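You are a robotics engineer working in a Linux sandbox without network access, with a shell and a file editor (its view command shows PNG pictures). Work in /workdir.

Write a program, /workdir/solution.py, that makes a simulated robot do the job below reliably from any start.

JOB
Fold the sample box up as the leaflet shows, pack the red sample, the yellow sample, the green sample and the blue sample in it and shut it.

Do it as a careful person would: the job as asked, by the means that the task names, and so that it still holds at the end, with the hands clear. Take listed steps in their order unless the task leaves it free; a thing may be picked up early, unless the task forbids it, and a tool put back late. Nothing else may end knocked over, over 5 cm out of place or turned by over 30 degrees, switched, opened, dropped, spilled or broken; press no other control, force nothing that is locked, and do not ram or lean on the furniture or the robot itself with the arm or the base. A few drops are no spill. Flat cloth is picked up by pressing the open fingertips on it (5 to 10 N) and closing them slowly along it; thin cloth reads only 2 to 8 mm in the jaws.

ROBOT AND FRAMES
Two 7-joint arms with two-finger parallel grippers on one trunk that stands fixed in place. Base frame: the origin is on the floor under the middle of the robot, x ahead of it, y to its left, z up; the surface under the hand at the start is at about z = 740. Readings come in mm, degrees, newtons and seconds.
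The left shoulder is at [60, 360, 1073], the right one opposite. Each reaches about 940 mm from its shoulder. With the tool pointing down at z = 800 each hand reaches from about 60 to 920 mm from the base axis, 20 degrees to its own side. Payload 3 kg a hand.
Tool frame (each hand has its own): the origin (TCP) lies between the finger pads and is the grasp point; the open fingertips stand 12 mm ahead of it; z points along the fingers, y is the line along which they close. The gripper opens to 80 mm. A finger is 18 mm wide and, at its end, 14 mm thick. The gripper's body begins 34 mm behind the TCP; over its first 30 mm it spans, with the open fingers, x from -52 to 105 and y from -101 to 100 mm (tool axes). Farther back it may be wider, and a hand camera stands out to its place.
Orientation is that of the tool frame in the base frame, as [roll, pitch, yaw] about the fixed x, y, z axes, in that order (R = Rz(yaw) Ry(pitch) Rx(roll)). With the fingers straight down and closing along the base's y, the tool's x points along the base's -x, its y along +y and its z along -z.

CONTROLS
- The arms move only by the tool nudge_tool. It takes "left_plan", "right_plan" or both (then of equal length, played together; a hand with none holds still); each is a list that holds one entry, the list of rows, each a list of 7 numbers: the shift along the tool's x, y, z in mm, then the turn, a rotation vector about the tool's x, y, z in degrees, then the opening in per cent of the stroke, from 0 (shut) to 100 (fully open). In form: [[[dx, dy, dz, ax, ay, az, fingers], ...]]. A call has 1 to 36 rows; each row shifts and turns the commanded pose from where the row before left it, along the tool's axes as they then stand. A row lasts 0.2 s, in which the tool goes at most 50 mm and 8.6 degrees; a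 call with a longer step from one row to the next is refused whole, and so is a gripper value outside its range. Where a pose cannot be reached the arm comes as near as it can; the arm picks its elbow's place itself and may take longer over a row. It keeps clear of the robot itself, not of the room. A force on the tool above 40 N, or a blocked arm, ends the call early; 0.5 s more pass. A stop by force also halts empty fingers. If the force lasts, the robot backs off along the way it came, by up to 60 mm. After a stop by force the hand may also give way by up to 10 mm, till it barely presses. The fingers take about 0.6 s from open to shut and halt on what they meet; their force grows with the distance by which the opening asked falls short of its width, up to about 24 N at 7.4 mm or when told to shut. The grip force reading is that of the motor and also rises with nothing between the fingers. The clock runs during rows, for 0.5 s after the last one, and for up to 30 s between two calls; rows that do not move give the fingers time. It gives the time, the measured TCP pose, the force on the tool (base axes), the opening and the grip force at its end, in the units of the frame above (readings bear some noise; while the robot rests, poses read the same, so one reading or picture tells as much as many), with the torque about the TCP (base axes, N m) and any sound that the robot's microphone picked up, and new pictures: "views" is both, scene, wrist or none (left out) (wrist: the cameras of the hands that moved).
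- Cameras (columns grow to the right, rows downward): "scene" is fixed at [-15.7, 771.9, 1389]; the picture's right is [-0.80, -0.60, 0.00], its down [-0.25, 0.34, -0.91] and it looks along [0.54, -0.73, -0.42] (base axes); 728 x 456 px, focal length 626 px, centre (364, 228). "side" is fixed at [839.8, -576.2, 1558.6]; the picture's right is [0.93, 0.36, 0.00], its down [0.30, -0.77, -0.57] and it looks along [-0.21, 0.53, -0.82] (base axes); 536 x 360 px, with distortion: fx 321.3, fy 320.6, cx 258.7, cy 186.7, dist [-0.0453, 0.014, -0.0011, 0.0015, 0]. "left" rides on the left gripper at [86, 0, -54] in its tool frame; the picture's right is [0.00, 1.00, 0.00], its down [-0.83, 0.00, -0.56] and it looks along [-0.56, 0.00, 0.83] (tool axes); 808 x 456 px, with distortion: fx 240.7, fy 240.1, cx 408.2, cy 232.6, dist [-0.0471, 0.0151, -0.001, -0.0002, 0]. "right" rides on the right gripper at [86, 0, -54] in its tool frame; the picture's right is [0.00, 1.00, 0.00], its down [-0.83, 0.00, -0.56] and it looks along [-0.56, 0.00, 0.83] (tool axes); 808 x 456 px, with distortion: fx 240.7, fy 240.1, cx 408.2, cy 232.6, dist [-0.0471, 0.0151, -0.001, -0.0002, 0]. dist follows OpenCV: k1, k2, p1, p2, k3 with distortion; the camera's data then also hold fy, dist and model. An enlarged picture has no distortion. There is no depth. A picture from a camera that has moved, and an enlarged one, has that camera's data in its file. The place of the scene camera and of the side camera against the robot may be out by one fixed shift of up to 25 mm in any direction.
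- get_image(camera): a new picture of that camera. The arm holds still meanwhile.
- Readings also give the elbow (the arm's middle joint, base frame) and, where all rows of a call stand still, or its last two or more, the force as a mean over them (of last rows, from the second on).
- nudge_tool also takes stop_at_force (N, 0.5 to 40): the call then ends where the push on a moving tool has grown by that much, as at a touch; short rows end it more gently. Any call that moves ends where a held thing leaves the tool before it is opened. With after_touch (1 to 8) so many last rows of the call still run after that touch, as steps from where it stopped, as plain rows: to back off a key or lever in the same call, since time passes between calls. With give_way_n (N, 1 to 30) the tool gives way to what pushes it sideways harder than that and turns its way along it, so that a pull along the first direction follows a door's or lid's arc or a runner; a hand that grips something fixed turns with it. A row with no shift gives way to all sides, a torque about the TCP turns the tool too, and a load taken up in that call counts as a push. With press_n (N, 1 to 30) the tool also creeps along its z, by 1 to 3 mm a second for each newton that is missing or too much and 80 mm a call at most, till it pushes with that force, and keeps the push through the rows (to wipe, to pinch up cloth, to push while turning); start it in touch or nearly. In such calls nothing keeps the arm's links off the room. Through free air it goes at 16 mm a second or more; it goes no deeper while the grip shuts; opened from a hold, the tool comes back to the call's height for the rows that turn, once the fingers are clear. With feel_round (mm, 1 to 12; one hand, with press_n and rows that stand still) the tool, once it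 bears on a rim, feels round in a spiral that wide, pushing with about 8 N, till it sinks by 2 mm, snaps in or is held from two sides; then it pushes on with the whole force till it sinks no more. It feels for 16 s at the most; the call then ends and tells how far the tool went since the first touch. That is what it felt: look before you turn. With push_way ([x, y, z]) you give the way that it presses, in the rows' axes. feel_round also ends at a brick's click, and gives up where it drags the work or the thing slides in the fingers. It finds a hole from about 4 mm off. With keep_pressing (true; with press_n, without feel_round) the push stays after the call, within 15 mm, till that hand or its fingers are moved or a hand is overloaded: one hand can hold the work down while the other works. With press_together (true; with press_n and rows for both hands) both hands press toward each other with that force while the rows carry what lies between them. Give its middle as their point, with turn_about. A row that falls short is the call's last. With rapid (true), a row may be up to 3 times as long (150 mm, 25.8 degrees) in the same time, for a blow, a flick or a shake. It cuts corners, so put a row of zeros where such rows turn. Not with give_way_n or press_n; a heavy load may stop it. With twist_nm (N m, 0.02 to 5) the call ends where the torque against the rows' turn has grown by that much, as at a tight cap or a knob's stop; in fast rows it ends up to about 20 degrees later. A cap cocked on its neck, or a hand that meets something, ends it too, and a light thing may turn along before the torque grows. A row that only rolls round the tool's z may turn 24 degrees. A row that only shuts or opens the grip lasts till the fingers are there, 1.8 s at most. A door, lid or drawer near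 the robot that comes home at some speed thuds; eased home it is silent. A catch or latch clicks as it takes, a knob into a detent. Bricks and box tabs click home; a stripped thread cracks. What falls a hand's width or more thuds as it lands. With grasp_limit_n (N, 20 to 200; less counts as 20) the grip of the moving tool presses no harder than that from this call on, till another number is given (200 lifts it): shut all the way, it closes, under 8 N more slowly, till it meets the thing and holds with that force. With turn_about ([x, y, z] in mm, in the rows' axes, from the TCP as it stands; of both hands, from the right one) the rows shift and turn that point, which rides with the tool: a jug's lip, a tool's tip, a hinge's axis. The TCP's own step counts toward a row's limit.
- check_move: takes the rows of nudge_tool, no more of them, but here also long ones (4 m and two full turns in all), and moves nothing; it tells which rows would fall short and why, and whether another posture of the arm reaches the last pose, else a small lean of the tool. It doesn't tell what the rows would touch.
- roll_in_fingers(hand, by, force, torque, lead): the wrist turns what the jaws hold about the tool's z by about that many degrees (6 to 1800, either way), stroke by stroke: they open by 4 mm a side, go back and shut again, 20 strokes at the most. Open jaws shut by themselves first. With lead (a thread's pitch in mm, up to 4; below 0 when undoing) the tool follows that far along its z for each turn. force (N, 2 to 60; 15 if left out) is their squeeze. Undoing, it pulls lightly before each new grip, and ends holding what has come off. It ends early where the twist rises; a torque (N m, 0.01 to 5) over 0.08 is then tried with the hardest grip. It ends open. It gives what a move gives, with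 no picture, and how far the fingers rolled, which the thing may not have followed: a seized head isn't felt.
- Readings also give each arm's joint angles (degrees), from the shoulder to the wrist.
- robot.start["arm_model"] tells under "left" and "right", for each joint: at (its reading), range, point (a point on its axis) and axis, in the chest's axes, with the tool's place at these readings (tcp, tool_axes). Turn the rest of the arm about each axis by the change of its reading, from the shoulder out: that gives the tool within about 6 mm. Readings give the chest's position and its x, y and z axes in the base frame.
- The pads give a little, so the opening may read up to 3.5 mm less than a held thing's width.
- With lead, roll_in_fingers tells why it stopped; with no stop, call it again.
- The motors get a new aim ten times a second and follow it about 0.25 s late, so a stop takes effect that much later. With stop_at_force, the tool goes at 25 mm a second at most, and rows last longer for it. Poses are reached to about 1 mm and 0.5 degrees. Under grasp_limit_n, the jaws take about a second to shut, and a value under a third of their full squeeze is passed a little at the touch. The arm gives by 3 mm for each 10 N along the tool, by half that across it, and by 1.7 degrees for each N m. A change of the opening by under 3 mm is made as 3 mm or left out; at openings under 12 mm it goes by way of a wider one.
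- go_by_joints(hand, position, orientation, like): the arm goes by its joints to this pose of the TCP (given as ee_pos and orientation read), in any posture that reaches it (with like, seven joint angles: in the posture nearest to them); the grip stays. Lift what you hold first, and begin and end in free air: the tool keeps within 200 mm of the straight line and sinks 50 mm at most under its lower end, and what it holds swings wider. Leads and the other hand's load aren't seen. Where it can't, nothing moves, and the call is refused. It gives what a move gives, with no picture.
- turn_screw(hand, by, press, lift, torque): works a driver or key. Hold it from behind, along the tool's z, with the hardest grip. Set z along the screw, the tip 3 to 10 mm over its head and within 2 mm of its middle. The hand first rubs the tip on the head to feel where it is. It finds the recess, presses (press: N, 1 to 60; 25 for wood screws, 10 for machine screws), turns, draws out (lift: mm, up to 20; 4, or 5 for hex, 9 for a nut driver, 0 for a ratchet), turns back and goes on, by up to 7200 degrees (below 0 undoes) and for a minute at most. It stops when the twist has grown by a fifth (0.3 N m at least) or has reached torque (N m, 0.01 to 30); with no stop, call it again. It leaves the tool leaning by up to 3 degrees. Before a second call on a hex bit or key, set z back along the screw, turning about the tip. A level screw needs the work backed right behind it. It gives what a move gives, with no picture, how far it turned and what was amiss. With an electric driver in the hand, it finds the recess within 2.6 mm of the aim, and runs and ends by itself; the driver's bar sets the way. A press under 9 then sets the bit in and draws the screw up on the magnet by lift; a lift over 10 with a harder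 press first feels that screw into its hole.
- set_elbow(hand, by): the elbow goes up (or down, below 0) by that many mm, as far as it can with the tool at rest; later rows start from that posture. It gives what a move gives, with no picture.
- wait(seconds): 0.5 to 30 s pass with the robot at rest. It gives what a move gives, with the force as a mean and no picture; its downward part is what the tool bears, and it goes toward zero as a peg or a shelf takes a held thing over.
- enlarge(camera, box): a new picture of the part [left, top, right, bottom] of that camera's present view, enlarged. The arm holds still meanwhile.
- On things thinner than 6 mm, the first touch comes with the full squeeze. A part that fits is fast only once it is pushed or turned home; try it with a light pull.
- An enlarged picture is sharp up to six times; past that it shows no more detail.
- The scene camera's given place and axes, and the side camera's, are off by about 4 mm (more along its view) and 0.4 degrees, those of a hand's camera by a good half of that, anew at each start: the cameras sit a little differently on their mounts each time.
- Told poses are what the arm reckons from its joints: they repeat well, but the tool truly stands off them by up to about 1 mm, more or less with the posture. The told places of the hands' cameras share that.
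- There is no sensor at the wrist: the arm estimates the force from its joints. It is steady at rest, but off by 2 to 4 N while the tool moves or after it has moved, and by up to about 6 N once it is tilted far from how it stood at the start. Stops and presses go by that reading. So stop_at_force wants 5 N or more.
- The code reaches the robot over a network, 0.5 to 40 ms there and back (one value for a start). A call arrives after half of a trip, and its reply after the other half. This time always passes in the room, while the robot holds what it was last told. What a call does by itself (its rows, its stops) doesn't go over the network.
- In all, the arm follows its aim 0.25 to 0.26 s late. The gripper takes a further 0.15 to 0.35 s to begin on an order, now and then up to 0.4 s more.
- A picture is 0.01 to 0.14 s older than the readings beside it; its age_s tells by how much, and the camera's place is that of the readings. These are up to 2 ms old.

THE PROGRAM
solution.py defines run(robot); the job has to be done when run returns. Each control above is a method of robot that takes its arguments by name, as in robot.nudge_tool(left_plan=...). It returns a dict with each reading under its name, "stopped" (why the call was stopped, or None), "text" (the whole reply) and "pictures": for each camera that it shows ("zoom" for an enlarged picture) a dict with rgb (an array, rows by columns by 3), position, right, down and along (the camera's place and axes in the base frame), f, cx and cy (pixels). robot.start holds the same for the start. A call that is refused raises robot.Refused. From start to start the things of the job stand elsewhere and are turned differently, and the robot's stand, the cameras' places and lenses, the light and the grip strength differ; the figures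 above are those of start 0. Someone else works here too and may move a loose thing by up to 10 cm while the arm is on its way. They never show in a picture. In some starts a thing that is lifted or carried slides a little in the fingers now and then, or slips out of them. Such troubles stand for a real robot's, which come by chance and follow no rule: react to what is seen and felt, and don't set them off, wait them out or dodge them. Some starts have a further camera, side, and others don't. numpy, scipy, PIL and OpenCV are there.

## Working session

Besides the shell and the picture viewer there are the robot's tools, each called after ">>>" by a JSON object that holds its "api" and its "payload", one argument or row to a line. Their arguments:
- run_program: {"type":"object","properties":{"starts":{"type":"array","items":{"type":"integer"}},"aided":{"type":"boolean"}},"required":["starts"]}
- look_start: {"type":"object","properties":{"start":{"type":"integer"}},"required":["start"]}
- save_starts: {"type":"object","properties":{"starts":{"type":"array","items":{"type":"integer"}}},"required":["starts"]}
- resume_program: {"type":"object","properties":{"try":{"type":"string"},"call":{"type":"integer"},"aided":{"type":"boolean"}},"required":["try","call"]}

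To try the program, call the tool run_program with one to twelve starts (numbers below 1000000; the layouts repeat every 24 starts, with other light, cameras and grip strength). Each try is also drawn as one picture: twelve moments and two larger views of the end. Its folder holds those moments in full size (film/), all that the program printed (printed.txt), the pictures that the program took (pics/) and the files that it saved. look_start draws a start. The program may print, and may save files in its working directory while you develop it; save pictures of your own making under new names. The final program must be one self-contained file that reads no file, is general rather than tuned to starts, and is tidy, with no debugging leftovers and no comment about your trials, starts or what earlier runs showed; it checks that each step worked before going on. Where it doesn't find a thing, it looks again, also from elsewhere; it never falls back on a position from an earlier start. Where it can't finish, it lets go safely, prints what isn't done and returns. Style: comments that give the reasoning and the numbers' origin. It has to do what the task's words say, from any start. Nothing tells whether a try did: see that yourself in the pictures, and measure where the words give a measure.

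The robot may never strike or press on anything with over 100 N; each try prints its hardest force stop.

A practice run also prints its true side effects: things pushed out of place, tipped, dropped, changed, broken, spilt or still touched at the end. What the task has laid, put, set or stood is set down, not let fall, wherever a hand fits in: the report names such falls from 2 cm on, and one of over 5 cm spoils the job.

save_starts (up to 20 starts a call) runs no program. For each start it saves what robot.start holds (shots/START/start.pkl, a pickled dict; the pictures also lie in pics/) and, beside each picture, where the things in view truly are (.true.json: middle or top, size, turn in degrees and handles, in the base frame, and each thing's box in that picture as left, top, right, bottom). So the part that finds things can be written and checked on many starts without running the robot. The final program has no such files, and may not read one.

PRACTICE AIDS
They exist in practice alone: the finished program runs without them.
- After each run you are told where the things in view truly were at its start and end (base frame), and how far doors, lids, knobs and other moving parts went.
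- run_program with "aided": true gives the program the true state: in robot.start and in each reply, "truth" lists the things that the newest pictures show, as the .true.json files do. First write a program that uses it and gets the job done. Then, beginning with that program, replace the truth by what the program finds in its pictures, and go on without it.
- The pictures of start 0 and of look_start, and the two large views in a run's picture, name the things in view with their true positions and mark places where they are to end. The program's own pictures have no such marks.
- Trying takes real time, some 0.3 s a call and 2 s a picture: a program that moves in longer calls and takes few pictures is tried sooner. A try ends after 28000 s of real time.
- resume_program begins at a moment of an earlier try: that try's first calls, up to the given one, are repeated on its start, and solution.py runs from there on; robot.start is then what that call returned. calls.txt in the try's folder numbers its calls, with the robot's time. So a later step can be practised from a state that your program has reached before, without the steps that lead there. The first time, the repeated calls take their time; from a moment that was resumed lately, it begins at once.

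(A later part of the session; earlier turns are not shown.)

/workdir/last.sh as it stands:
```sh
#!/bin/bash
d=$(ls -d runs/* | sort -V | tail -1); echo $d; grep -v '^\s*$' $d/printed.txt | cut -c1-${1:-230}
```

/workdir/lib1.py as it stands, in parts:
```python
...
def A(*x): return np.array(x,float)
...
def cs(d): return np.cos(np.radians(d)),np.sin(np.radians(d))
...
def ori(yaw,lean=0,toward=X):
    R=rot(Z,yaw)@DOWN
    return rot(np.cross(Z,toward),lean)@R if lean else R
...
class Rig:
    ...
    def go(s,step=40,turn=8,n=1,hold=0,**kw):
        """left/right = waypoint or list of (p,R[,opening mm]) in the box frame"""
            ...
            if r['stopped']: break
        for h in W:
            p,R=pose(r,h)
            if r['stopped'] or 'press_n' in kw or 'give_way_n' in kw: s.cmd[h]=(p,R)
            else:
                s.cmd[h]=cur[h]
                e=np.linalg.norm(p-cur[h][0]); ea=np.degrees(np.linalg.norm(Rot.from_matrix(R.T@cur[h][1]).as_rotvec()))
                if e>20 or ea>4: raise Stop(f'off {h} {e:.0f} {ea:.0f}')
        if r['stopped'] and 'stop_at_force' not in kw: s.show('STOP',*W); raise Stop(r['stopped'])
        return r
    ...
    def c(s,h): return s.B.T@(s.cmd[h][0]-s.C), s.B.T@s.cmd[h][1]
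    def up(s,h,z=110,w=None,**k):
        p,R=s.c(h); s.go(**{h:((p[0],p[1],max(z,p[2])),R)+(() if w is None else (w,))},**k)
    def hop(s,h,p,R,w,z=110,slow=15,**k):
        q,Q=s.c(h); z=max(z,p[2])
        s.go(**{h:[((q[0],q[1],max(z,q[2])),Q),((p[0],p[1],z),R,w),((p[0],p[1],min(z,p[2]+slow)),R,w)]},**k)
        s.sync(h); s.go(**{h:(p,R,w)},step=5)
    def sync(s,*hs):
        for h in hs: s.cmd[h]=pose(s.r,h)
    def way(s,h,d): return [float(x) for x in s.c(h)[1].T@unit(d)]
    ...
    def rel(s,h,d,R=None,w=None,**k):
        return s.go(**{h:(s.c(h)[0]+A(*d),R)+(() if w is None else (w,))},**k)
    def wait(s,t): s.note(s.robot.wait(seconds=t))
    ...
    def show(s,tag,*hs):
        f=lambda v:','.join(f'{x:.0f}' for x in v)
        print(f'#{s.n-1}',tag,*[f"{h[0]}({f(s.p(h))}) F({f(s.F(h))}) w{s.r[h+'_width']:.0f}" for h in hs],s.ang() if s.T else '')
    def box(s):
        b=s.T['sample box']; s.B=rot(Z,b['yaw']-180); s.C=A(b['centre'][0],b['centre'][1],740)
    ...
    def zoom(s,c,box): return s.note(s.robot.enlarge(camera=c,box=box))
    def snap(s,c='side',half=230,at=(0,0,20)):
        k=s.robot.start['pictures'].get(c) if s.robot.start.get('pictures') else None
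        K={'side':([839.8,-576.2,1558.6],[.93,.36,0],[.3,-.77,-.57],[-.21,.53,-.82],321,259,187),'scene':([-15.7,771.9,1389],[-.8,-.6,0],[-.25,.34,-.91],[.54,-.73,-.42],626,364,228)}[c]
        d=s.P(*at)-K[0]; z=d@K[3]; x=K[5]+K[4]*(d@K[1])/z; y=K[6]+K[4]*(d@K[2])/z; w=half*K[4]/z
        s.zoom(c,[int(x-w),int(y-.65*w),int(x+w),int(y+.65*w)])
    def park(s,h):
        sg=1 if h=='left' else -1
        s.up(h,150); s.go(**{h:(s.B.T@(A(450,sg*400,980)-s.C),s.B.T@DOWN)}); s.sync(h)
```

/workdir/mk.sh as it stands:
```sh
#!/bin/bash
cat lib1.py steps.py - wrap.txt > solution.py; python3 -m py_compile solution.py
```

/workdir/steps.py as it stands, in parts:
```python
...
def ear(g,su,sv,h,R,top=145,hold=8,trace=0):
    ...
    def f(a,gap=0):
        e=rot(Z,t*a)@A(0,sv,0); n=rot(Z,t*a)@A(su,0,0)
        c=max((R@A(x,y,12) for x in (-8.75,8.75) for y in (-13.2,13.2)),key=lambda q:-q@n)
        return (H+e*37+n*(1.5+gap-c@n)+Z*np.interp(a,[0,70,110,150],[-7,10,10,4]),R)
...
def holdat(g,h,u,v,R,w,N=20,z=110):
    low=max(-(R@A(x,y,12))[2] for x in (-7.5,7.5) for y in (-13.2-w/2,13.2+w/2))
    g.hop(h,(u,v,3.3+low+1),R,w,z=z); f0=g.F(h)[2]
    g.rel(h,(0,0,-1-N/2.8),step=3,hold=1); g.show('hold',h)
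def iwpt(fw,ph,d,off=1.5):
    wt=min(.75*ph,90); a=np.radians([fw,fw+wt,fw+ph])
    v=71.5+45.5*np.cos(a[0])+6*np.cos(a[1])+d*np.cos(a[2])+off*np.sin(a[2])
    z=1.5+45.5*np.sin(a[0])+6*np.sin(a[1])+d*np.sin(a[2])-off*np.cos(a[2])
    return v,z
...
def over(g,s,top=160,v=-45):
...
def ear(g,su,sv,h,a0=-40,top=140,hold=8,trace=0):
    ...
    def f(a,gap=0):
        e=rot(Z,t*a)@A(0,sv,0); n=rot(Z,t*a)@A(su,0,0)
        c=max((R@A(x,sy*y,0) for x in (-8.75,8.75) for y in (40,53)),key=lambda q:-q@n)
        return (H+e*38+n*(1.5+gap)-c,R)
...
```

>>> {"api": "resume_program", "payload": {
  "try": "runs/021_start0",
  "call": 34,
  "aided": true
}}

```text
start 0: the program ran to its end; ended at 202 s after 48 calls; force stops 0; side effects: sample box lid is still touched; picture: runs/033_start0/film.png
truly, at the start (base frame, mm): sample box middle [660.0, -165.0, 741.0], turned 176.0 degrees; red sample middle [561.0, 61.0, 755.0], turned 115.0 degrees; sample box inside top [660.0, -167.0, 743.0], turned 176.0 degrees; yellow sample middle [805.0, 85.0, 755.0], turned 39.0 degrees; green sample middle [733.0, 71.0, 755.0], turned -105.0 degrees; blue sample middle [659.0, 139.0, 755.0], turned -146.0 degrees; sample box back wall middle [653.0, -260.0, 741.0], turned to -0.0 degrees (shut 90.0, open 0.0); sample box right back ear middle [540.0, -251.0, 741.0], turned to 0.0 degrees (shut 90.0, open 0.0); sample box lid middle [647.0, -348.0, 741.0], turned to 0.0 degrees (shut 90.0, open 0.0); sample box right lid wing middle [543.0, -344.0, 741.0], turned to 0.0 degrees (shut 90.0, open 0.0); sample box right side middle [546.0, -158.0, 741.0], turned to 0.0 degrees (shut 90.0, open 0.0); sample box left back ear middle [767.0, -267.0, 741.0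], turned to 0.0 degrees (shut 90.0, open 0.0); sample box lid flap middle [641.0, -433.0, 741.0], turned to 0.0 degrees (shut 90.0, open 0.0); sample box left lid wing middle [751.0, -358.0, 741.0], turned to 0.0 degrees (shut 90.0, open 0.0); sample box left side middle [774.0, -173.0, 741.0], turned to 0.0 degrees (shut 90.0, open 0.0); sample box front wall middle [667.0, -71.0, 741.0], turned to -0.0 degrees (shut 90.0, open 0.0)
truly, at the end (base frame, mm): sample box middle [607.0, -167.0, 742.0], turned 178.0 degrees; red sample middle [561.0, 61.0, 755.0], turned 115.0 degrees; sample box inside top [607.0, -169.0, 743.0], turned 178.0 degrees; yellow sample middle [805.0, 85.0, 755.0], turned 39.0 degrees; green sample middle [733.0, 71.0, 755.0], turned -105.0 degrees; blue sample middle [659.0, 139.0, 755.0], turned -146.0 degrees; sample box lid middle [599.0, -350.0, 741.0], turned to 0.1 degrees (shut 90.0, open 0.0); sample box back wall middle [603.0, -261.0, 742.0], turned to -0.1 degrees (shut 90.0, open 0.0); sample box left front ear middle [711.0, -75.0, 763.0], turned to -11.8 degrees (shut 90.0, open 0.0); sample box left side middle [701.0, -171.0, 764.0], turned to 82.4 degrees (shut 90.0, open 0.0); sample box left back ear middle [673.0, -241.0, 767.0], turned to 82.2 degrees (shut 90.0, open 0.0); sample box right back ear middle [536.0, -236.0, 766.0], turned to 81.2 degrees (shut 90.0, open 0.0); sample box left lid wing middle [703.0, -357.0, 741.0], turned to 0.0 degrees (shut 90.0, open 0.0); sample box right lid wing middle [495.0, -349.0, 742.0], turned to 0.0 degrees (shut 90.0, open 0.0); sample box lid flap middle [596.0, -435.0, 741.0], turned to 0.0 degrees (shut 90.0, open 0.0); sample box front wall middle [611.0, -73.0,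 742.0], turned to 0.0 degrees (shut 90.0, open 0.0)
truly, parts that move: sample box back wall turns from 90 (shut) to 0 (open) degrees: -0 at the start, -0.1 to -0 on the way, -0.1 at the end; sample box right back ear turns from 90 (shut) to 0 (open) degrees: 0 at the start, -34.7 to 138 on the way, 81.2 at the end; sample box lid turns from 90 (shut) to 0 (open) degrees: 0 at the start, 0 to 0.1 on the way, 0.1 at the end; sample box right lid wing turns from 90 (shut) to 0 (open) degrees: 0 at the start, 0 to 0 on the way, 0 at the end; sample box right side turns from 90 (shut) to 0 (open) degrees: 0 at the start, 0 to 148.2 on the way, 85.6 at the end; sample box left back ear turns from 90 (shut) to 0 (open) degrees: 0 at the start, -26.9 to 139.9 on the way, 82.2 at the end; sample box lid flap turns from 90 (shut) to 0 (open) degrees: 0 at the start, 0 to 0 on the way, 0 at the end; sample box left lid wing turns from 90 (shut) to 0 (open) degrees: 0 at the start, 0 to 0 on the way, 0 at the end
```

```bash
cd /workdir; sed -i 's/; ls \$d\/pics.*$//' last.sh; ./last.sh | head -50
```

```text
runs/033_start0
#5 hold l(-21,45,16) F(-2,2,12) w80 NS74 FS81 NFE1 FFE-1 FBE-1 |606,-167,0 y177 t0
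#6 130 r(85,-45,42) F(2,-3,1) w0 NS74 FS129 NFE1 FFE-1 FBE-1 |606,-167,0 y177 t0
#7 over r(78,-45,35) F(7,-3,12) w0 NS74 FS142 NFE1 FFE-13 FBE-13 |606,-167,0 y177 t0
#8 held r(76,-46,33) F(5,-3,10) w0 NS74 FS146 NFE1 FFE-27 FBE-27 |606,-167,0 y177 t0
#9 off r(129,-46,94) F(0,-3,-2) w0 NS74 FS86 NFE1 FFE-12 FBE-12 |606,-167,0 y177 t0
#15 hold l(23,45,16) F(-4,2,10) w80 NS74 FS86 NFE1 FFE-12 |606,-167,0 y177 t0
#16 130 r(-84,-45,42) F(-2,1,3) w0 NS127 FS86 NFE1 FFE-12 |607,-167,0 y177 t0
#17 over r(-76,-45,33) F(-9,-1,13) w0 NS143 FS86 NFE-17 FFE-12 NBE-17 |607,-167,0 y177 t0
#18 held r(-74,-45,32) F(-6,-1,10) w0 NS148 FS86 NFE-35 FFE-12 NBE-35 |607,-167,0 y178 t0
#19 off r(-130,-45,93) F(2,-1,-1) w0 NS88 FS86 NFE-16 FFE-12 NBE-16 FBE-12 |607,-167,0 y178 t0
#23 hold l(1,145,16) F(-4,2,13) w80 NS88 FS86 NFE-16 FFE-12 NBE-16 |607,-167,1 y178 t0
#25 at r(101,-44,19) F(0,0,-4) w80 NS88 FS86 NFE-16 FFE-12 FBE-12 |607,-167,1 y178 t0
#26 a-15 r(89,-66,19) F(-0,0,-3) w80 FS86 NFE-16 FFE-12 FBE-12 |607,-167,1 y178 t0
#27 a0 r(80,-68,18) F(0,-0,-1) w80 FS86 NFE-16 FFE-12 FBE1 |607,-167,1 y178 t0
#28 a15 r(70,-67,19) F(1,-1,-3) w80 FS87 NFE-16 FFE-12 FBE17 |607,-167,1 y178 t0
#29 a30 r(61,-63,18) F(1,-1,-2) w80 FS90 NFE-16 FFE-12 FBE30 |607,-167,1 y178 t0
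#30 a60 r(46,-50,19) F(1,-1,-1) w80 NS88 FS90 NFE-16 FFE-12 FBE60 |607,-167,1 y178 t0
#31 a90 r(26,-40,18) F(1,-0,-2) w80 NS88 FS89 NFE-16 FFE-12 NBE-16 FBE90 |607,-167,1 y178 t0
#32 a120 r(30,-21,19) F(-1,-1,-2) w80 NS88 FS86 NFE-16 FFE-12 NBE-16 FBE120 |607,-167,1 y178 t0
#33 a140 r(38,-10,18) F(-0,-2,-2) w80 NS88 FS83 NFE-16 FFE-12 NBE-16 FBE140 |607,-167,1 y178 t0
#36 off r(45,-51,90) F(-0,-2,-1) w80 NS88 FS82 NFE-16 FFE-12 NBE-16 FBE82 |607,-167,1 y178 t0
#38 at r(-100,-45,19) F(-2,-2,-1) w80 NS88 NFE-16 FFE-12 NBE-16 |607,-167,1 y178 t0
#39 turned r(-38,-11,19) F(2,-2,-1) w80 NS86 FS82 NFE-16 FFE-12 NBE138 FBE82 |607,-167,1 y178 t0
#42 off r(-47,-50,90) F(-1,-1,-0) w80 NS86 FS82 NFE-16 FFE-12 NBE81 FBE82 |607,-167,1 y178 t0
#46 hold r(1,-150,15) F(-4,-4,13) w80 NBE81 FBE82 |607,-167,1 y178 t0
  TXT ['left hand out of reach, approached as far as the arm can: row 10 (row 10: the arm is stretched; short by 6.0 mm and 2.0 degrees)']
ABORT off left 51 2
```

```bash
cd /workdir
./mk.sh <<'E'
def run(robot):
    g=Rig(robot); V=dict(views='wrist')
    ear(g,1,1,'left',a0=-20,top=150,hold=1); ear(g,-1,1,'left',a0=-25,top=150,hold=1)
    g.up('right',100); g.hop('left',(0,220,90),ori(0),0); holdat(g,'right',0,-5,ori(90),80,N=26); g.box()
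    R=ori(0); f=lambda dv,z:((50,71.5+dv+13.2,z+12.0),R)
    g.hop('left',*f(104,0),0,z=60); g.show('down','left')
    k=dict(press_n=12,push_way=g.way('left',-Y),keep_pressing=True,views='wrist')
    g.go(left=(None,None),hold=6,**k); g.show('push','left')
    p=g.c('left')[0]
    g.go(left=[(p+A(0,-np.interp(a,[0,12,20,30,40,48],[0,4,9,17,31,46]),97*cs(a)[1]),None) for a in range(2,49,2)],hold=10,**k); g.show('arc','left','right')
    p=g.c('left')[0]
    g.go(left=[(p+A(0,15,5),None),(p+A(0,70,5),None)],step=10,views='wrist'); g.show('off','left'); g.sync('left')
    g.up('right',100); holdat(g,'right',0,-125,ori(90),80); g.box()
    R=ori(0); w=34; f=lambda v,z,w=w:((0,v+13.2+w/2,z+12),R,w)
    g.hop('left',*f(174,12),z=100)
    for fw,ph in ((11,22),(22,40),(32,50),(45,55),(60,58),(75,60),(84,64),(85,78),(86,93)):
        if fw+ph<90: v,z=iwpt(fw,ph,43.2); z-=8
        else: v,z=iwpt(fw,ph,35)
        g.go(left=f(v,z),step=5,**V); g.show(f'{fw} {ph}','left')
    for ph in (105,120,135,150,165,178):
        v,z=iwpt(89,ph,np.interp(ph,[93,135,180],[23,27,30])); w=max(74-v,8)
        g.go(left=((0,v+w/2,z+12),R,w),step=5,hold=2,**V); g.show(f'{ph}','left')
    g.go(left=(None,None,0),hold=4,**V); g.show('shut','left')
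    print(g.r['left_gripper_force'])
    g.go(left=(None,None,24)); g.show('open','left'); g.up('left',100,**V); g.show('off','left')
E
```

```text
(no output)
```

>>> {"api": "resume_program", "payload": {
  "try": "runs/033_start0",
  "call": 80,
  "aided": true
}}

```text
start 0: the program ran to its end; ended at 280 s after 47 calls; force stops 0; side effects: sample box back is still touched; sample box lid is still touched; picture: runs/034_start0/film.png
truly, at the start (base frame, mm): sample box middle [660.0, -165.0, 741.0], turned 176.0 degrees; red sample middle [561.0, 61.0, 755.0], turned 115.0 degrees; sample box inside top [660.0, -167.0, 743.0], turned 176.0 degrees; yellow sample middle [805.0, 85.0, 755.0], turned 39.0 degrees; green sample middle [733.0, 71.0, 755.0], turned -105.0 degrees; blue sample middle [659.0, 139.0, 755.0], turned -146.0 degrees; sample box back wall middle [653.0, -260.0, 741.0], turned to -0.0 degrees (shut 90.0, open 0.0); sample box right back ear middle [540.0, -251.0, 741.0], turned to 0.0 degrees (shut 90.0, open 0.0); sample box lid middle [647.0, -348.0, 741.0], turned to 0.0 degrees (shut 90.0, open 0.0); sample box right lid wing middle [543.0, -344.0, 741.0], turned to 0.0 degrees (shut 90.0, open 0.0); sample box right side middle [546.0, -158.0, 741.0], turned to 0.0 degrees (shut 90.0, open 0.0); sample box left back ear middle [767.0, -267.0, 741.0], turned to 0.0 degrees (shut 90.0, open 0.0); sample box lid flap middle [641.0, -433.0, 741.0], turned to 0.0 degrees (shut 90.0, open 0.0); sample box left lid wing middle [751.0, -358.0, 741.0], turned to 0.0 degrees (shut 90.0, open 0.0); sample box left side middle [774.0, -173.0, 741.0], turned to 0.0 degrees (shut 90.0, open 0.0); sample box front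 wall middle [667.0, -71.0, 741.0], turned to -0.0 degrees (shut 90.0, open 0.0)
truly, at the end (base frame, mm): sample box middle [609.0, -167.0, 742.0], turned 177.0 degrees; red sample middle [561.0, 61.0, 755.0], turned 115.0 degrees; sample box inside top [609.0, -169.0, 743.0], turned 177.0 degrees; yellow sample middle [805.0, 85.0, 755.0], turned 39.0 degrees; green sample middle [733.0, 71.0, 755.0], turned -105.0 degrees; blue sample middle [659.0, 139.0, 755.0], turned -146.0 degrees; sample box back wall middle [605.0, -262.0, 741.0], turned to -0.0 degrees (shut 90.0, open 0.0); sample box lid middle [600.0, -350.0, 741.0], turned to 0.0 degrees (shut 90.0, open 0.0); sample box right back ear middle [537.0, -236.0, 766.0], turned to 81.2 degrees (shut 90.0, open 0.0); sample box left back ear middle [675.0, -243.0, 767.0], turned to 82.2 degrees (shut 90.0, open 0.0); sample box right front ear middle [547.0, -92.0, 767.0], turned to 82.1 degrees (shut 90.0, open 0.0); sample box left front ear middle [680.0, -98.0, 768.0], turned to 80.5 degrees (shut 90.0, open 0.0); sample box front wall middle [614.0, -73.0, 742.0], turned to 0.1 degrees (shut 90.0, open 0.0); sample box wall top middle [615.0, -47.0, 742.0], turned to 9.0 degrees (shut 90.0, open 0.0); sample box inner wall middle [617.0, -22.0, 746.0], turned to -1.4 degrees (shut 90.0, open 0.0); sample box right lid wing middle [496.0, -348.0, 742.0], turned to 0.1 degrees (shut 90.0, open 0.0)
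truly, parts that move: sample box back wall turns from 90 (shut) to 0 (open) degrees: -0 at the start, -0.1 to -0 on the way, -0 at the end; sample box right back ear turns from 90 (shut) to 0 (open) degrees: 0 at the start, -34.7 to 138 on the way, 81.2 at the end; sample box lid turns from 90 (shut) to 0 (open) degrees: 0 at the start, 0 to 0.1 on the way, 0 at the end; sample box right lid wing turns from 90 (shut) to 0 (open) degrees: 0 at the start, 0 to 0.1 on the way, 0.1 at the end; sample box right side turns from 90 (shut) to 0 (open) degrees: 0 at the start, 0 to 148.2 on the way, 84.2 at the end; sample box left back ear turns from 90 (shut) to 0 (open) degrees: 0 at the start, -26.9 to 139.9 on the way, 82.2 at the end; sample box lid flap turns from 90 (shut) to 0 (open) degrees: 0 at the start, 0 to 0 on the way, 0 at the end; sample box left lid wing turns from 90 (shut) to 0 (open) degrees: 0 at the start, 0 to 0 on the way, 0 at the end
```

```bash
cd /workdir; ./last.sh | head -50
```

```text
runs/034_start0
#2 at l(97,63,18) F(-0,2,-1) w80 FS82 FFE-12 NBE81 FBE82 |607,-167,1 y178 t0
#3 turned l(44,6,19) F(-0,1,-0) w80 FS82 FFE148 NBE81 FBE82 |607,-167,1 y178 t0
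#6 off l(47,50,89) F(0,-1,-2) w80 FS82 FFE80 NBE81 FBE82 |607,-167,1 y178 t0
#8 at l(-100,62,18) F(-0,1,-0) w80 NS86 NFE-16 NBE81 FBE82 |607,-167,1 y178 t0
#9 turned l(-44,7,19) F(0,2,-1) w80 NS84 NFE151 NBE81 FBE82 |608,-167,1 y178 t0
#12 off l(-47,51,89) F(-1,1,-3) w80 NS84 NFE82 NBE81 FBE82 |608,-167,1 y178 t0
#18 hold r(1,-5,15) F(-6,-2,19) w80 NS84 FS82 NFE82 FFE80 NBE81 FBE82 |608,-167,0 y177 t0
#20 down l(50,188,12) F(-1,1,1) w0 NS84 FS82 NFE82 FFE80 NBE81 FBE82 |608,-167,0 y178 t0
#21 push l(51,182,12) F(0,12,2) w0 NS84 FS82 NFE82 FFE80 NBE81 FBE82 |609,-167,0 y177 t0
  TXT ["left hand out of reach, approached as far as the arm can: row 31 (row 31: the arm would meet the robot's body; short by 0.0 mm and 0.0 degrees)"]
#22 arc l(51,127,82) F(-1,12,-5) w0 r(1,-7,15) F(-4,-7,20) w80 NS84 FS82 NFE82 FFE80 NBE81 FBE82 WT9 IW-1 |609,-168,0 y177 t0
#23 off l(50,192,90) F(-0,0,-1) w0 NS84 FS82 NFE82 FFE80 NBE81 FBE82 WT9 IW-1 |609,-168,0 y177 t0
#27 hold r(1,-125,15) F(-2,-4,13) w79 FFE80 NBE81 FBE82 WT9 IW-1 |609,-167,1 y177 t0
#30 11 22 l(1,189,39) F(-2,2,-2) w34 FFE80 NBE81 FBE82 WT9 IW-1 |609,-167,1 y177 t0
#31 22 40 l(-0,170,65) F(-1,-0,-2) w34 FFE80 NBE81 FBE82 WT9 IW-1 |609,-167,1 y177 t0
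#32 32 50 l(0,150,77) F(-0,1,0) w34 NFE82 FFE80 NBE81 FBE82 WT9 IW-1 |609,-167,1 y177 t0
#33 45 55 l(0,130,85) F(-0,1,-2) w34 NFE82 FFE80 NBE81 FBE82 WT9 IW-1 |609,-167,1 y177 t0
#34 60 58 l(-0,108,89) F(1,1,-2) w34 NFE82 FFE80 NBE81 FBE82 WT9 IW-1 |609,-167,1 y177 t0
#35 75 60 l(0,88,87) F(-1,0,-4) w34 NFE82 FFE80 NBE81 FBE82 WT9 IW-1 |609,-167,1 y177 t0
#36 84 64 l(1,74,82) F(0,1,-3) w34 NFE82 FFE80 NBE81 FBE82 WT9 IW-1 |609,-167,1 y177 t0
#37 85 78 l(0,69,73) F(1,0,-2) w34 NFE82 FFE80 NBE81 FBE82 WT9 IW-1 |609,-167,1 y177 t0
#38 86 93 l(1,65,62) F(0,1,0) w34 NFE82 FFE80 NBE81 FBE82 WT9 IW-1 |609,-167,1 y177 t0
#39 105 l(1,59,55) F(1,2,-0) w31 NS84 NFE82 FFE80 NBE81 FBE82 WT9 IW-1 |609,-167,1 y177 t0
#40 120 l(1,60,47) F(1,2,1) w31 FS82 NFE82 FFE80 NBE81 FBE82 WT9 IW-1 |609,-167,1 y177 t0
#41 135 l(1,61,40) F(1,1,0) w28 NS84 NFE82 FFE80 NBE81 FBE82 WT9 IW-1 |609,-167,1 y177 t0
#42 150 l(0,63,35) F(1,1,0) w23 NS84 NFE82 FFE80 NBE81 FBE82 WT9 IW-1 |609,-167,1 y177 t0
#43 165 l(0,66,31) F(1,1,-0) w17 NS84 NFE82 FFE80 NBE81 FBE82 WT9 IW-1 |609,-167,1 y177 t0
#44 178 l(1,69,28) F(1,1,-0) w11 NS84 NFE82 FFE80 NBE81 FBE82 WT9 IW-1 |609,-167,1 y177 t0
#45 shut l(1,70,28) F(1,0,-0) w0 FS82 NFE82 FFE80 NBE81 FBE82 WT9 IW-1 |609,-167,1 y177 t0
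18.8
#46 open l(1,70,29) F(0,0,-1) w24 NS84 NFE82 FFE80 NBE81 FBE82 WT9 IW-1 |609,-167,1 y177 t0
#47 off l(0,70,98) F(0,1,-2) w24 NFE82 FFE80 NBE81 FBE82 WT9 IW-1 |609,-167,1 y177 t0
```

```bash
cd /workdir
./mk.sh <<'E'
def run(robot):
    g=Rig(robot); V=dict(views='wrist')
    g.rel('right',(0,0,-4),step=3); g.show('hold','right')
    R=ori(0); f=lambda dv,z:((0,71.5+dv+13.2,z+12.0),R)
    g.hop('left',*f(101,0),0,z=90); g.show('down','left')
    k=dict(press_n=12,push_way=g.way('left',-Y),keep_pressing=True,views='wrist')
    g.go(left=(None,None),hold=6,**k); g.show('push','left')
    p=g.c('left')[0]
    g.go(left=[(p+47*A(0,cs(a)[0]-1,cs(a)[1]),None) for a in range(3,64,3)],hold=10,**k); g.show('arc','left','right')
    p=g.c('left')[0]
    g.go(left=[(p+A(0,5,15),None),(p+A(0,60,15),None)],step=10,views='wrist'); g.show('off','left'); g.sync('left'); g.box()
    R=ori(0); w=34; f=lambda v,z,w=w:((0,v+13.2+w/2,z+12),R,w)
    g.hop('left',*f(174,6),z=60)
    for fw,ph in ((0,28),(11,35),(22,45),(32,52),(45,55),(60,58),(75,60),(84,64),(85,78),(86,93)):
        if fw+ph<90: v,z=iwpt(fw,ph,43.2); z-=12
        else: v,z=iwpt(fw,ph,33)
        g.go(left=f(v,z),step=5,**V); g.show(f'{fw} {ph}','left')
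    for ph in (105,120,135,150,165,178):
        v,z=iwpt(89,ph,np.interp(ph,[93,135,180],[23,27,30])); w=max(74-v,8)
        g.go(left=((0,v+w/2,z+12),R,w),step=5,hold=2,**V); g.show(f'{ph}','left')
    g.go(left=(None,None,0),hold=4,**V); g.show('shut','left')
    print(g.r['left_gripper_force'])
    g.go(left=(None,None,24)); g.show('open','left'); g.up('left',100,**V); g.show('off','left')
E
```

```text
(no output)
```

>>> {"api": "resume_program", "payload": {
  "try": "runs/034_start0",
  "call": 92,
  "aided": true
}}

```text
start 0: the program ran to its end; ended at 271 s after 27 calls; force stops 0; side effects: sample box lid is still touched; picture: runs/035_start0/film.png
truly, at the start (base frame, mm): sample box middle [660.0, -165.0, 741.0], turned 176.0 degrees; red sample middle [561.0, 61.0, 755.0], turned 115.0 degrees; sample box inside top [660.0, -167.0, 743.0], turned 176.0 degrees; yellow sample middle [805.0, 85.0, 755.0], turned 39.0 degrees; green sample middle [733.0, 71.0, 755.0], turned -105.0 degrees; blue sample middle [659.0, 139.0, 755.0], turned -146.0 degrees; sample box back wall middle [653.0, -260.0, 741.0], turned to -0.0 degrees (shut 90.0, open 0.0); sample box right back ear middle [540.0, -251.0, 741.0], turned to 0.0 degrees (shut 90.0, open 0.0); sample box lid middle [647.0, -348.0, 741.0], turned to 0.0 degrees (shut 90.0, open 0.0); sample box right lid wing middle [543.0, -344.0, 741.0], turned to 0.0 degrees (shut 90.0, open 0.0); sample box right side middle [546.0, -158.0, 741.0], turned to 0.0 degrees (shut 90.0, open 0.0); sample box left back ear middle [767.0, -267.0, 741.0], turned to 0.0 degrees (shut 90.0, open 0.0); sample box lid flap middle [641.0, -433.0, 741.0], turned to 0.0 degrees (shut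 90.0, open 0.0); sample box left lid wing middle [751.0, -358.0, 741.0], turned to 0.0 degrees (shut 90.0, open 0.0); sample box left side middle [774.0, -173.0, 741.0], turned to 0.0 degrees (shut 90.0, open 0.0); sample box front wall middle [667.0, -71.0, 741.0], turned to -0.0 degrees (shut 90.0, open 0.0)
truly, at the end (base frame, mm): sample box middle [609.0, -168.0, 742.0], turned 177.0 degrees; red sample middle [561.0, 61.0, 755.0], turned 115.0 degrees; sample box inside top [609.0, -169.0, 743.0], turned 177.0 degrees; yellow sample middle [805.0, 85.0, 755.0], turned 39.0 degrees; green sample middle [733.0, 71.0, 755.0], turned -105.0 degrees; blue sample middle [659.0, 139.0, 755.0], turned -146.0 degrees; sample box lid middle [600.0, -351.0, 741.0], turned to 0.1 degrees (shut 90.0, open 0.0); sample box back wall middle [604.0, -262.0, 742.0], turned to -0.1 degrees (shut 90.0, open 0.0); sample box inner wall middle [615.0, -35.0, 766.0], turned to 0.0 degrees (shut 90.0, open 0.0); sample box left front ear middle [679.0, -98.0, 768.0], turned to 80.5 degrees (shut 90.0, open 0.0); sample box right front ear middle [547.0, -93.0, 767.0], turned to 82.1 degrees (shut 90.0, open 0.0); sample box front wall middle [613.0, -73.0, 742.0], turned to 0.7 degrees (shut 90.0, open 0.0); sample box left back ear middle [675.0, -242.0, 767.0], turned to 82.0 degrees (shut 90.0, open 0.0); sample box right back ear middle [537.0, -237.0, 766.0], turned to 81.0 degrees (shut 90.0, open 0.0); sample box wall top middle [614.0, -49.0, 745.0], turned to 56.3 degrees (shut 90.0, open 0.0); sample box left lid wing middle [704.0, -358.0, 742.0], turned to 0.1 degrees (shut 90.0, open 0.0)
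truly, parts that move: sample box back wall turns from 90 (shut) to 0 (open) degrees: -0 at the start, -0.1 to 7.5 on the way, -0.1 at the end; sample box right back ear turns from 90 (shut) to 0 (open) degrees: 0 at the start, 0 to 81.2 on the way, 81 at the end; sample box lid turns from 90 (shut) to 0 (open) degrees: 0 at the start, 0 to 3.6 on the way, 0.1 at the end; sample box right lid wing turns from 90 (shut) to 0 (open) degrees: 0 at the start, 0 to 0.1 on the way, 0.1 at the end; sample box right side turns from 90 (shut) to 0 (open) degrees: 0 at the start, 0 to 85.6 on the way, 84.2 at the end; sample box left back ear turns from 90 (shut) to 0 (open) degrees: 0 at the start, 0 to 82.2 on the way, 82 at the end; sample box lid flap turns from 90 (shut) to 0 (open) degrees: 0 at the start, 0 to 0 on the way, 0 at the end; sample box left lid wing turns from 90 (shut) to 0 (open) degrees: 0 at the start, 0 to 0.1 on the way, 0.1 at the end
```

```bash
cd /workdir; ./last.sh | sed 's/NBE81 FBE82//' | head -50
```

```text
runs/035_start0
#1 hold r(-0,-150,15) F(-5,-3,22) w80 NS84 NFE82  |608,-167,1 y178 t0
#3 down l(-1,186,12) F(-1,0,-0) w0  |608,-167,1 y178 t0
#4 push l(0,179,12) F(-1,11,2) w0  |608,-167,1 y177 t0
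#5 arc l(1,151,57) F(-2,8,5) w0 r(1,-151,15) F(-3,-5,21) w80 NFE82 FFE80  WT51 IW14 |609,-168,1 y177 t0
#6 off l(-0,209,70) F(1,0,-1) w0  WT21 IW-1 |609,-168,1 y177 t0
#9 0 28 l(1,194,22) F(-2,5,0) w33  WT22 IW1 |609,-168,1 y177 t0
#10 11 35 l(1,184,43) F(-1,3,-1) w33  FW5 WT34 IW5 BW1 |609,-168,1 y177 t1
#11 22 45 l(1,167,62) F(-1,4,-1) w33  FW10 WT46 IW9 BW2 |609,-168,3 y177 t2
#12 32 52 l(1,150,73) F(-1,4,0) w33 NFE82 FFE80  FW13 WT61 IW11 BW3 |609,-168,5 y177 t3
#13 45 55 l(1,132,84) F(-2,6,-1) w33 NFE82 FFE80  FW13 WT80 IW11 BW5 LID1 |609,-168,10 y177 t7
#14 60 58 l(1,112,88) F(-0,6,-1) w33 NFE82 FFE80  FW13 WT108 IW10 BW8 LID4 |609,-169,17 y177 t11
#15 75 60 l(1,89,86) F(2,3,-0) w34 NFE82 FFE80  FW1 WT56 |609,-168,1 y177 t0
#16 84 64 l(1,76,81) F(-0,2,-1) w34 NFE82 FFE80  FW1 WT56 |609,-168,1 y177 t0
#17 85 78 l(1,71,73) F(-1,1,-1) w34 NFE82 FFE80  FW1 WT56 |609,-168,1 y177 t0
#18 86 93 l(1,68,63) F(-2,1,0) w34 NFE82 FFE80  FW1 WT56 |609,-168,1 y177 t0
#19 105 l(1,60,56) F(-1,0,-1) w31 NFE82 FFE80  FW1 WT56 |609,-168,1 y177 t0
#20 120 l(0,59,47) F(-0,0,0) w31 NFE82 FFE80  FW1 WT56 |609,-168,1 y177 t0
#21 135 l(1,61,41) F(-0,-0,-0) w28 NFE82 FFE80  FW1 WT56 |609,-168,1 y177 t0
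#22 150 l(1,63,35) F(0,-0,-0) w23 NFE82 FFE80  FW1 WT56 |609,-168,1 y177 t0
#23 165 l(1,66,32) F(-0,-0,-1) w17 NFE82 FFE80  FW1 WT56 |609,-168,1 y177 t0
#24 178 l(1,70,29) F(0,-0,-1) w11 NFE82 FFE80  FW1 WT56 |609,-168,1 y177 t0
#25 shut l(0,70,29) F(1,-0,-2) w0 NFE82 FFE80  FW1 WT56 |609,-168,1 y177 t0
18.6
#26 open l(1,70,29) F(0,1,-2) w24 NFE82 FFE80  FW1 WT56 |609,-168,1 y177 t0
#27 off l(1,69,99) F(0,2,-1) w24 NFE82 FFE80  FW1 WT56 |609,-168,1 y177 t0
```

```bash
cd /workdir
./mk.sh <<'E'
def run(robot):
    g=Rig(robot); V=dict(views='wrist')
    g.up('right',100); holdat(g,'right',0,-45,ori(90),80,N=28); g.box()
    R=ori(0); w=80; f=lambda v,z:((0,v+13.2+w/2,z+12),R,w)
    def c(fw,ph):
        if fw+ph<90: v,z=iwpt(fw,ph,43.2); return v,z-min(12,z-2)
        return iwpt(fw,ph,33)
    g.hop('left',*f(174,4),z=60)
    for fw,ph in ((0,28),(11,32),(22,38),(32,45),(45,50),(60,55),(72,55)):
        g.go(left=f(*c(fw,ph)),step=5,**V); g.show(f'{fw} {ph}','left')
    g.wait(5)
    g.go(left=[f(*c(60,50)),f(150,80)],step=10,**V); g.show('off','left')
    g.up('right',100); holdat(g,'right',0,-125,ori(90),80); g.box()
    w=34
    g.go(left=f(150,66))
    for fw,ph in ((45,40),(52,55),(62,65),(72,70),(80,72),(85,78),(86,93)):
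        g.go(left=f(*c(fw,ph)),step=5,**V); g.show(f'{fw} {ph}','left')
    for ph in (105,120,135,150,165,178):
        v,z=iwpt(89,ph,np.interp(ph,[93,135,180],[23,27,30])); w=max(74-v,8)
        g.go(left=((0,v+w/2,z+12),R,w),step=5,hold=2,**V); g.show(f'{ph}','left')
    g.go(left=(None,None,0),hold=4,**V); g.show('shut','left')
    print(g.r['left_gripper_force'])
    g.go(left=(None,None,24)); g.show('open','left'); g.up('left',100,**V); g.show('off','left')
E
```

```text
(no output)
```

>>> {"api": "resume_program", "payload": {
  "try": "runs/035_start0",
  "call": 98,
  "aided": true
}}

```text
start 0: the program ran to its end; ended at 289 s after 32 calls; force stops 0; side effects: sample box front is still touched; sample box inner is still touched; sample box back is still touched; sample box lid is still touched; picture: runs/036_start0/film.png
truly, at the start (base frame, mm): sample box middle [660.0, -165.0, 741.0], turned 176.0 degrees; red sample middle [561.0, 61.0, 755.0], turned 115.0 degrees; sample box inside top [660.0, -167.0, 743.0], turned 176.0 degrees; yellow sample middle [805.0, 85.0, 755.0], turned 39.0 degrees; green sample middle [733.0, 71.0, 755.0], turned -105.0 degrees; blue sample middle [659.0, 139.0, 755.0], turned -146.0 degrees; sample box back wall middle [653.0, -260.0, 741.0], turned to -0.0 degrees (shut 90.0, open 0.0); sample box right back ear middle [540.0, -251.0, 741.0], turned to 0.0 degrees (shut 90.0, open 0.0); sample box lid middle [647.0, -348.0, 741.0], turned to 0.0 degrees (shut 90.0, open 0.0); sample box right lid wing middle [543.0, -344.0, 741.0], turned to 0.0 degrees (shut 90.0, open 0.0); sample box right side middle [546.0, -158.0, 741.0], turned to 0.0 degrees (shut 90.0, open 0.0); sample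 box left back ear middle [767.0, -267.0, 741.0], turned to 0.0 degrees (shut 90.0, open 0.0); sample box lid flap middle [641.0, -433.0, 741.0], turned to 0.0 degrees (shut 90.0, open 0.0); sample box left lid wing middle [751.0, -358.0, 741.0], turned to 0.0 degrees (shut 90.0, open 0.0); sample box left side middle [774.0, -173.0, 741.0], turned to 0.0 degrees (shut 90.0, open 0.0); sample box front wall middle [667.0, -71.0, 741.0], turned to -0.0 degrees (shut 90.0, open 0.0)
truly, at the end (base frame, mm): sample box middle [610.0, -167.0, 742.0], turned 178.0 degrees; red sample middle [561.0, 61.0, 755.0], turned 115.0 degrees; sample box inside top [610.0, -169.0, 743.0], turned 178.0 degrees; yellow sample middle [805.0, 85.0, 755.0], turned 39.0 degrees; green sample middle [733.0, 71.0, 755.0], turned -105.0 degrees; blue sample middle [662.0, 144.0, 755.0], turned -147.0 degrees; sample box inner wall middle [613.0, -112.0, 773.0], turned to 95.2 degrees (shut 90.0, open 0.0); sample box wall top middle [613.0, -97.0, 789.0], turned to 51.2 degrees (shut 90.0, open 0.0); sample box front wall middle [613.0, -95.0, 764.0], turned to 88.6 degrees (shut 90.0, open 0.0); sample box back wall middle [606.0, -261.0, 741.0], turned to -0.0 degrees (shut 90.0, open 0.0); sample box lid middle [603.0, -350.0, 741.0], turned to 0.0 degrees (shut 90.0, open 0.0); sample box right front ear middle [549.0, -96.0, 766.0], turned to 89.8 degrees (shut 90.0, open 0.0); sample box left front ear middle [678.0, -102.0, 766.0], turned to 89.8 degrees (shut 90.0, open 0.0); sample box right back ear middle [539.0, -236.0, 766.0], turned to 81.2 degrees (shut 90.0, open 0.0); sample box left back ear middle [675.0, -242.0, 766.0], turned to 82.2 degrees (shut 90.0, open 0.0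); sample box right side middle [517.0, -163.0, 764.0], turned to 86.1 degrees (shut 90.0, open 0.0)
truly, parts that move: sample box back wall turns from 90 (shut) to 0 (open) degrees: -0 at the start, -0 to -0 on the way, -0 at the end; sample box right back ear turns from 90 (shut) to 0 (open) degrees: 0 at the start, 0 to 81.2 on the way, 81.2 at the end; sample box lid turns from 90 (shut) to 0 (open) degrees: 0 at the start, 0 to 0 on the way, 0 at the end; sample box right lid wing turns from 90 (shut) to 0 (open) degrees: 0 at the start, 0 to 0.1 on the way, 0.1 at the end; sample box right side turns from 90 (shut) to 0 (open) degrees: 0 at the start, 0 to 86.1 on the way, 86.1 at the end; sample box left back ear turns from 90 (shut) to 0 (open) degrees: 0 at the start, 0 to 82.2 on the way, 82.2 at the end; sample box lid flap turns from 90 (shut) to 0 (open) degrees: 0 at the start, 0 to 0 on the way, 0 at the end; sample box left lid wing turns from 90 (shut) to 0 (open) degrees: 0 at the start, 0 to 0.1 on the way, 0.1 at the end
```

```bash
cd /workdir; ./last.sh | sed 's/NBE81 FBE82//' | head -50
```

```text
runs/036_start0
#4 hold r(0,-45,15) F(-8,-3,21) w80 NS84 FS82 NFE82 FFE80  WT21 IW-1 |609,-167,0 y177 t0
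#7 0 28 l(0,216,22) F(-1,4,-1) w79 NS84 FS82 NFE82 FFE80  WT22 |609,-167,0 y177 t0
#8 11 32 l(1,207,42) F(1,3,-2) w80 NS84 FS82 NFE82 FFE80  FW7 WT33 IW4 |609,-167,0 y177 t0
#9 22 38 l(-0,193,60) F(-1,3,-3) w79 NS84 FS82 NFE82 FFE80  FW14 WT41 IW7 |610,-167,0 y177 t0
#10 32 45 l(0,177,73) F(0,4,-0) w79 NS84 FS82 NFE82 FFE80  FW26 WT46 IW9 |610,-167,0 y177 t0
#11 45 50 l(0,157,85) F(1,4,-1) w79 NS84 FS82 NFE82 FFE80  FW43 WT44 IW9 |610,-167,0 y177 t0
#12 60 55 l(0,133,91) F(-0,4,0) w79 NS83 FS81 NFE84 FFE82  FW59 WT46 IW9 |610,-167,0 y177 t0
#13 72 55 l(1,117,91) F(1,3,0) w80 NS83 FS81 NFE86 FFE86  FW72 WT45 IW9 |610,-167,0 y177 t0
#15 off l(0,202,92) F(0,-0,-3) w80 NS83 FS81 NFE82 FFE80  FW39 WT23 IW1 |610,-167,0 y178 t0
#19 hold r(1,-125,15) F(-6,-3,16) w80  FW39 WT23 IW1 |610,-167,1 y178 t0
#21 45 40 l(-0,141,82) F(0,2,0) w33 NFE82 FFE80  FW50 WT28 IW3 |610,-167,1 y178 t0
#22 52 55 l(0,122,87) F(1,3,-1) w33 NFE84 FFE83  FW62 WT31 IW3 |610,-167,1 y178 t0
#23 62 65 l(0,103,88) F(1,3,1) w33 NFE86 FFE86  FW72 WT39 IW6 |610,-167,1 y178 t0
#24 72 70 l(-0,87,84) F(1,1,5) w33 NFE88 FFE88  FW82 WT43 IW7 |610,-167,0 y178 t0
#25 80 72 l(-0,77,81) F(1,2,5) w33 NFE95 FFE96  FW90 WT44 IW8 |610,-167,1 y178 t0
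#26 85 78 l(-0,71,75) F(-1,5,5) w33 NFE102 FFE99  FW92 WT50 IW13 |610,-167,0 y178 t0
#27 86 93 l(0,68,66) F(-3,7,6) w33 NFE100 FFE99  FW92 WT49 IW35 |610,-167,0 y178 t0
#28 105 l(2,61,63) F(-3,10,14) w32 FS83 NFE100 FFE99  FW92 WT50 IW42 |610,-167,0 y177 t0
#29 120 l(3,59,57) F(-1,5,14) w33 FS83 NFE98 FFE96  FW91 WT43 IW64 |610,-167,0 y177 t0
#30 135 l(1,59,45) F(0,0,4) w28 NS85 NFE92 FFE92  FW90 WT52 IW81 |610,-167,0 y178 t0
#31 STOP l(0,61,40) F(-2,1,0) w25 NS86 NFE90 FFE90  FW89 WT51 IW95 |610,-167,0 y178 t0
ABORT stopped in row 4 (left hand): the held thing left the tool; the commanded pose is now the measured one
```

```bash
cd /workdir
sed -i "s/        if r\['stopped'\] and 'stop_at_force' not in kw:/        if r['stopped'] and 'left the tool' in r['stopped']: print('  (left the tool)')\n        elif r['stopped'] and 'stop_at_force' not in kw:/" lib1.py
./mk.sh <<'E'
def run(robot):
    g=Rig(robot); V=dict(views='wrist'); R=ori(0)
    for ph in (150,160,170,178):
        v,z=iwpt(89,ph,np.interp(ph,[93,135,180],[23,27,30])); w=max(74-v,8)
        g.go(left=((0,v+w/2,z+12),R,w),step=5,hold=2,**V); g.show(f'{ph}','left')
    g.go(left=(None,None,0),hold=4,**V); g.show('shut','left')
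    print(g.r['left_gripper_force'], g.r['text'])
    g.go(left=(None,None,24),**V); g.show('open','left'); g.up('left',100,**V); g.show('off','left')
    g.park('left'); g.snap('scene',120)
E
```

```text
(no output)
```

>>> {"api": "resume_program", "payload": {
  "try": "runs/036_start0",
  "call": 129,
  "aided": true
}}

```text
start 0: the program ran to its end; ended at 303 s after 10 calls; force stops 0; side effects: sample box lid is still touched; picture: runs/037_start0/film.png
truly, at the start (base frame, mm): sample box middle [660.0, -165.0, 741.0], turned 176.0 degrees; red sample middle [561.0, 61.0, 755.0], turned 115.0 degrees; sample box inside top [660.0, -167.0, 743.0], turned 176.0 degrees; yellow sample middle [805.0, 85.0, 755.0], turned 39.0 degrees; green sample middle [733.0, 71.0, 755.0], turned -105.0 degrees; blue sample middle [659.0, 139.0, 755.0], turned -146.0 degrees; sample box back wall middle [653.0, -260.0, 741.0], turned to -0.0 degrees (shut 90.0, open 0.0); sample box right back ear middle [540.0, -251.0, 741.0], turned to 0.0 degrees (shut 90.0, open 0.0); sample box lid middle [647.0, -348.0, 741.0], turned to 0.0 degrees (shut 90.0, open 0.0); sample box right lid wing middle [543.0, -344.0, 741.0], turned to 0.0 degrees (shut 90.0, open 0.0); sample box right side middle [546.0, -158.0, 741.0], turned to 0.0 degrees (shut 90.0, open 0.0); sample box left back ear middle [767.0, -267.0, 741.0], turned to 0.0 degrees (shut 90.0, open 0.0); sample box lid flap middle [641.0, -433.0, 741.0], turned to 0.0 degrees (shut 90.0, open 0.0); sample box left lid wing middle [751.0, -358.0, 741.0], turned to 0.0 degrees (shut 90.0, open 0.0); sample box left side middle [774.0, -173.0, 741.0], turned to 0.0 degrees (shut 90.0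, open 0.0); sample box front wall middle [667.0, -71.0, 741.0], turned to -0.0 degrees (shut 90.0, open 0.0)
truly, at the end (base frame, mm): sample box middle [613.0, -155.0, 742.0], turned 178.0 degrees; red sample middle [561.0, 61.0, 755.0], turned 115.0 degrees; sample box inside top [613.0, -157.0, 743.0], turned 178.0 degrees; yellow sample middle [805.0, 85.0, 755.0], turned 39.0 degrees; green sample middle [733.0, 71.0, 755.0], turned -105.0 degrees; blue sample middle [662.0, 144.0, 755.0], turned -147.0 degrees; sample box back wall middle [610.0, -250.0, 742.0], turned to -0.3 degrees (shut 90.0, open 0.0); sample box lid middle [606.0, -339.0, 742.0], turned to 0.2 degrees (shut 90.0, open 0.0); sample box right back ear middle [543.0, -225.0, 765.0], turned to 80.9 degrees (shut 90.0, open 0.0); sample box left back ear middle [678.0, -230.0, 765.0], turned to 81.9 degrees (shut 90.0, open 0.0); sample box right lid wing middle [502.0, -338.0, 742.0], turned to 0.1 degrees (shut 90.0, open 0.0); sample box left lid wing middle [710.0, -345.0, 742.0], turned to 0.1 degrees (shut 90.0, open 0.0); sample box lid flap middle [603.0, -423.0, 742.0], turned to 0.2 degrees (shut 90.0, open 0.0); sample box right side middle [520.0, -152.0, 764.0], turned to 87.6 degrees (shut 90.0, open 0.0); sample box left side middle [706.0, -159.0, 764.0], turned to 86.9 degrees (shut 90.0, open 0.0); blue bonnet middle [413.0, 390.0, 770.0], turned 90.0 degrees
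truly, parts that move: sample box back wall turns from 90 (shut) to 0 (open) degrees: -0 at the start, -0.6 to 7 on the way, -0.3 at the end; sample box right back ear turns from 90 (shut) to 0 (open) degrees: 0 at the start, 0 to 81.2 on the way, 80.9 at the end; sample box lid turns from 90 (shut) to 0 (open) degrees: 0 at the start, 0 to 8.1 on the way, 0.2 at the end; sample box right lid wing turns from 90 (shut) to 0 (open) degrees: 0 at the start, 0 to 0.1 on the way, 0.1 at the end; sample box right side turns from 90 (shut) to 0 (open) degrees: 0 at the start, 0 to 87.7 on the way, 87.6 at the end; sample box left back ear turns from 90 (shut) to 0 (open) degrees: 0 at the start, 0 to 82.2 on the way, 81.9 at the end; sample box lid flap turns from 90 (shut) to 0 (open) degrees: 0 at the start, 0 to 0.2 on the way, 0.2 at the end; sample box left lid wing turns from 90 (shut) to 0 (open) degrees: 0 at the start, 0 to 0.1 on the way, 0.1 at the end
```

```bash
cd /workdir; ./last.sh | sed 's/NBE81 FBE82//' | grep -v '^left_\|^right_\|^chest' | head -50
```

```text
runs/037_start0
#1 150 l(1,62,38) F(-0,-0,4) w24 NS86 NFE90 FFE90  FW88 WT52 IW97 |611,-167,0 y178 t0
  (left the tool)
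#2 160 l(1,63,36) F(-1,1,0) w19 NS87 NFE90 FFE90  FW89 WT52 IW106 |611,-167,1 y178 t0
  (left the tool)
#3 170 l(0,66,34) F(-1,1,0) w15 NS87 NFE90 FFE90  FW90 WT54 IW114 |611,-168,1 y178 t0
  (left the tool)
#4 178 l(1,67,33) F(1,-0,-1) w12 NS88 NFE90 FFE90  FW90 WT52 IW121 |611,-166,1 y178 t0
#5 shut l(1,68,32) F(0,0,-1) w9 NS88 NFE90 FFE90  FW91 WT57 IW122 |611,-167,1 y178 t0
24.4 t: 296.9
left joints allow a turn about the tool's z of: [270.0, -100.0]
#6 open l(1,66,34) F(1,-1,2) w24 NS88 NFE89 FFE89  FW88 WT46 IW107 |612,-163,1 y178 t0
#7 off l(1,68,100) F(-1,2,-2) w25 NFE88 FFE88  FW73 WT34 IW85 BW7 LID8 |611,-159,26 y178 t15
```

```bash
cd /workdir
./mk.sh <<'E'
def run(robot):
    g=Rig(robot); V=dict(views='wrist'); R=ori(0)
    for w,z in ((20,22),(16,15),(14,10),(14,6),(14,3),(12,3),(9,3),(0,3),(0,0)):
        for i in range(3):
            r=g.go(left=((0,74-max(w,9)/2,z+12),R,w),step=3,hold=3,**V)
            if not r['stopped']: break
        g.show(f'w{w} z{z}','left')
    print(g.r['left_gripper_force'], g.r['text'])
    g.go(left=(None,None,50),hold=3,**V); g.show('open','left'); g.up('left',100,**V); g.show('off','left')
    g.zoom('left',[250,100,560,400])
E
```

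```text
(no output)
```

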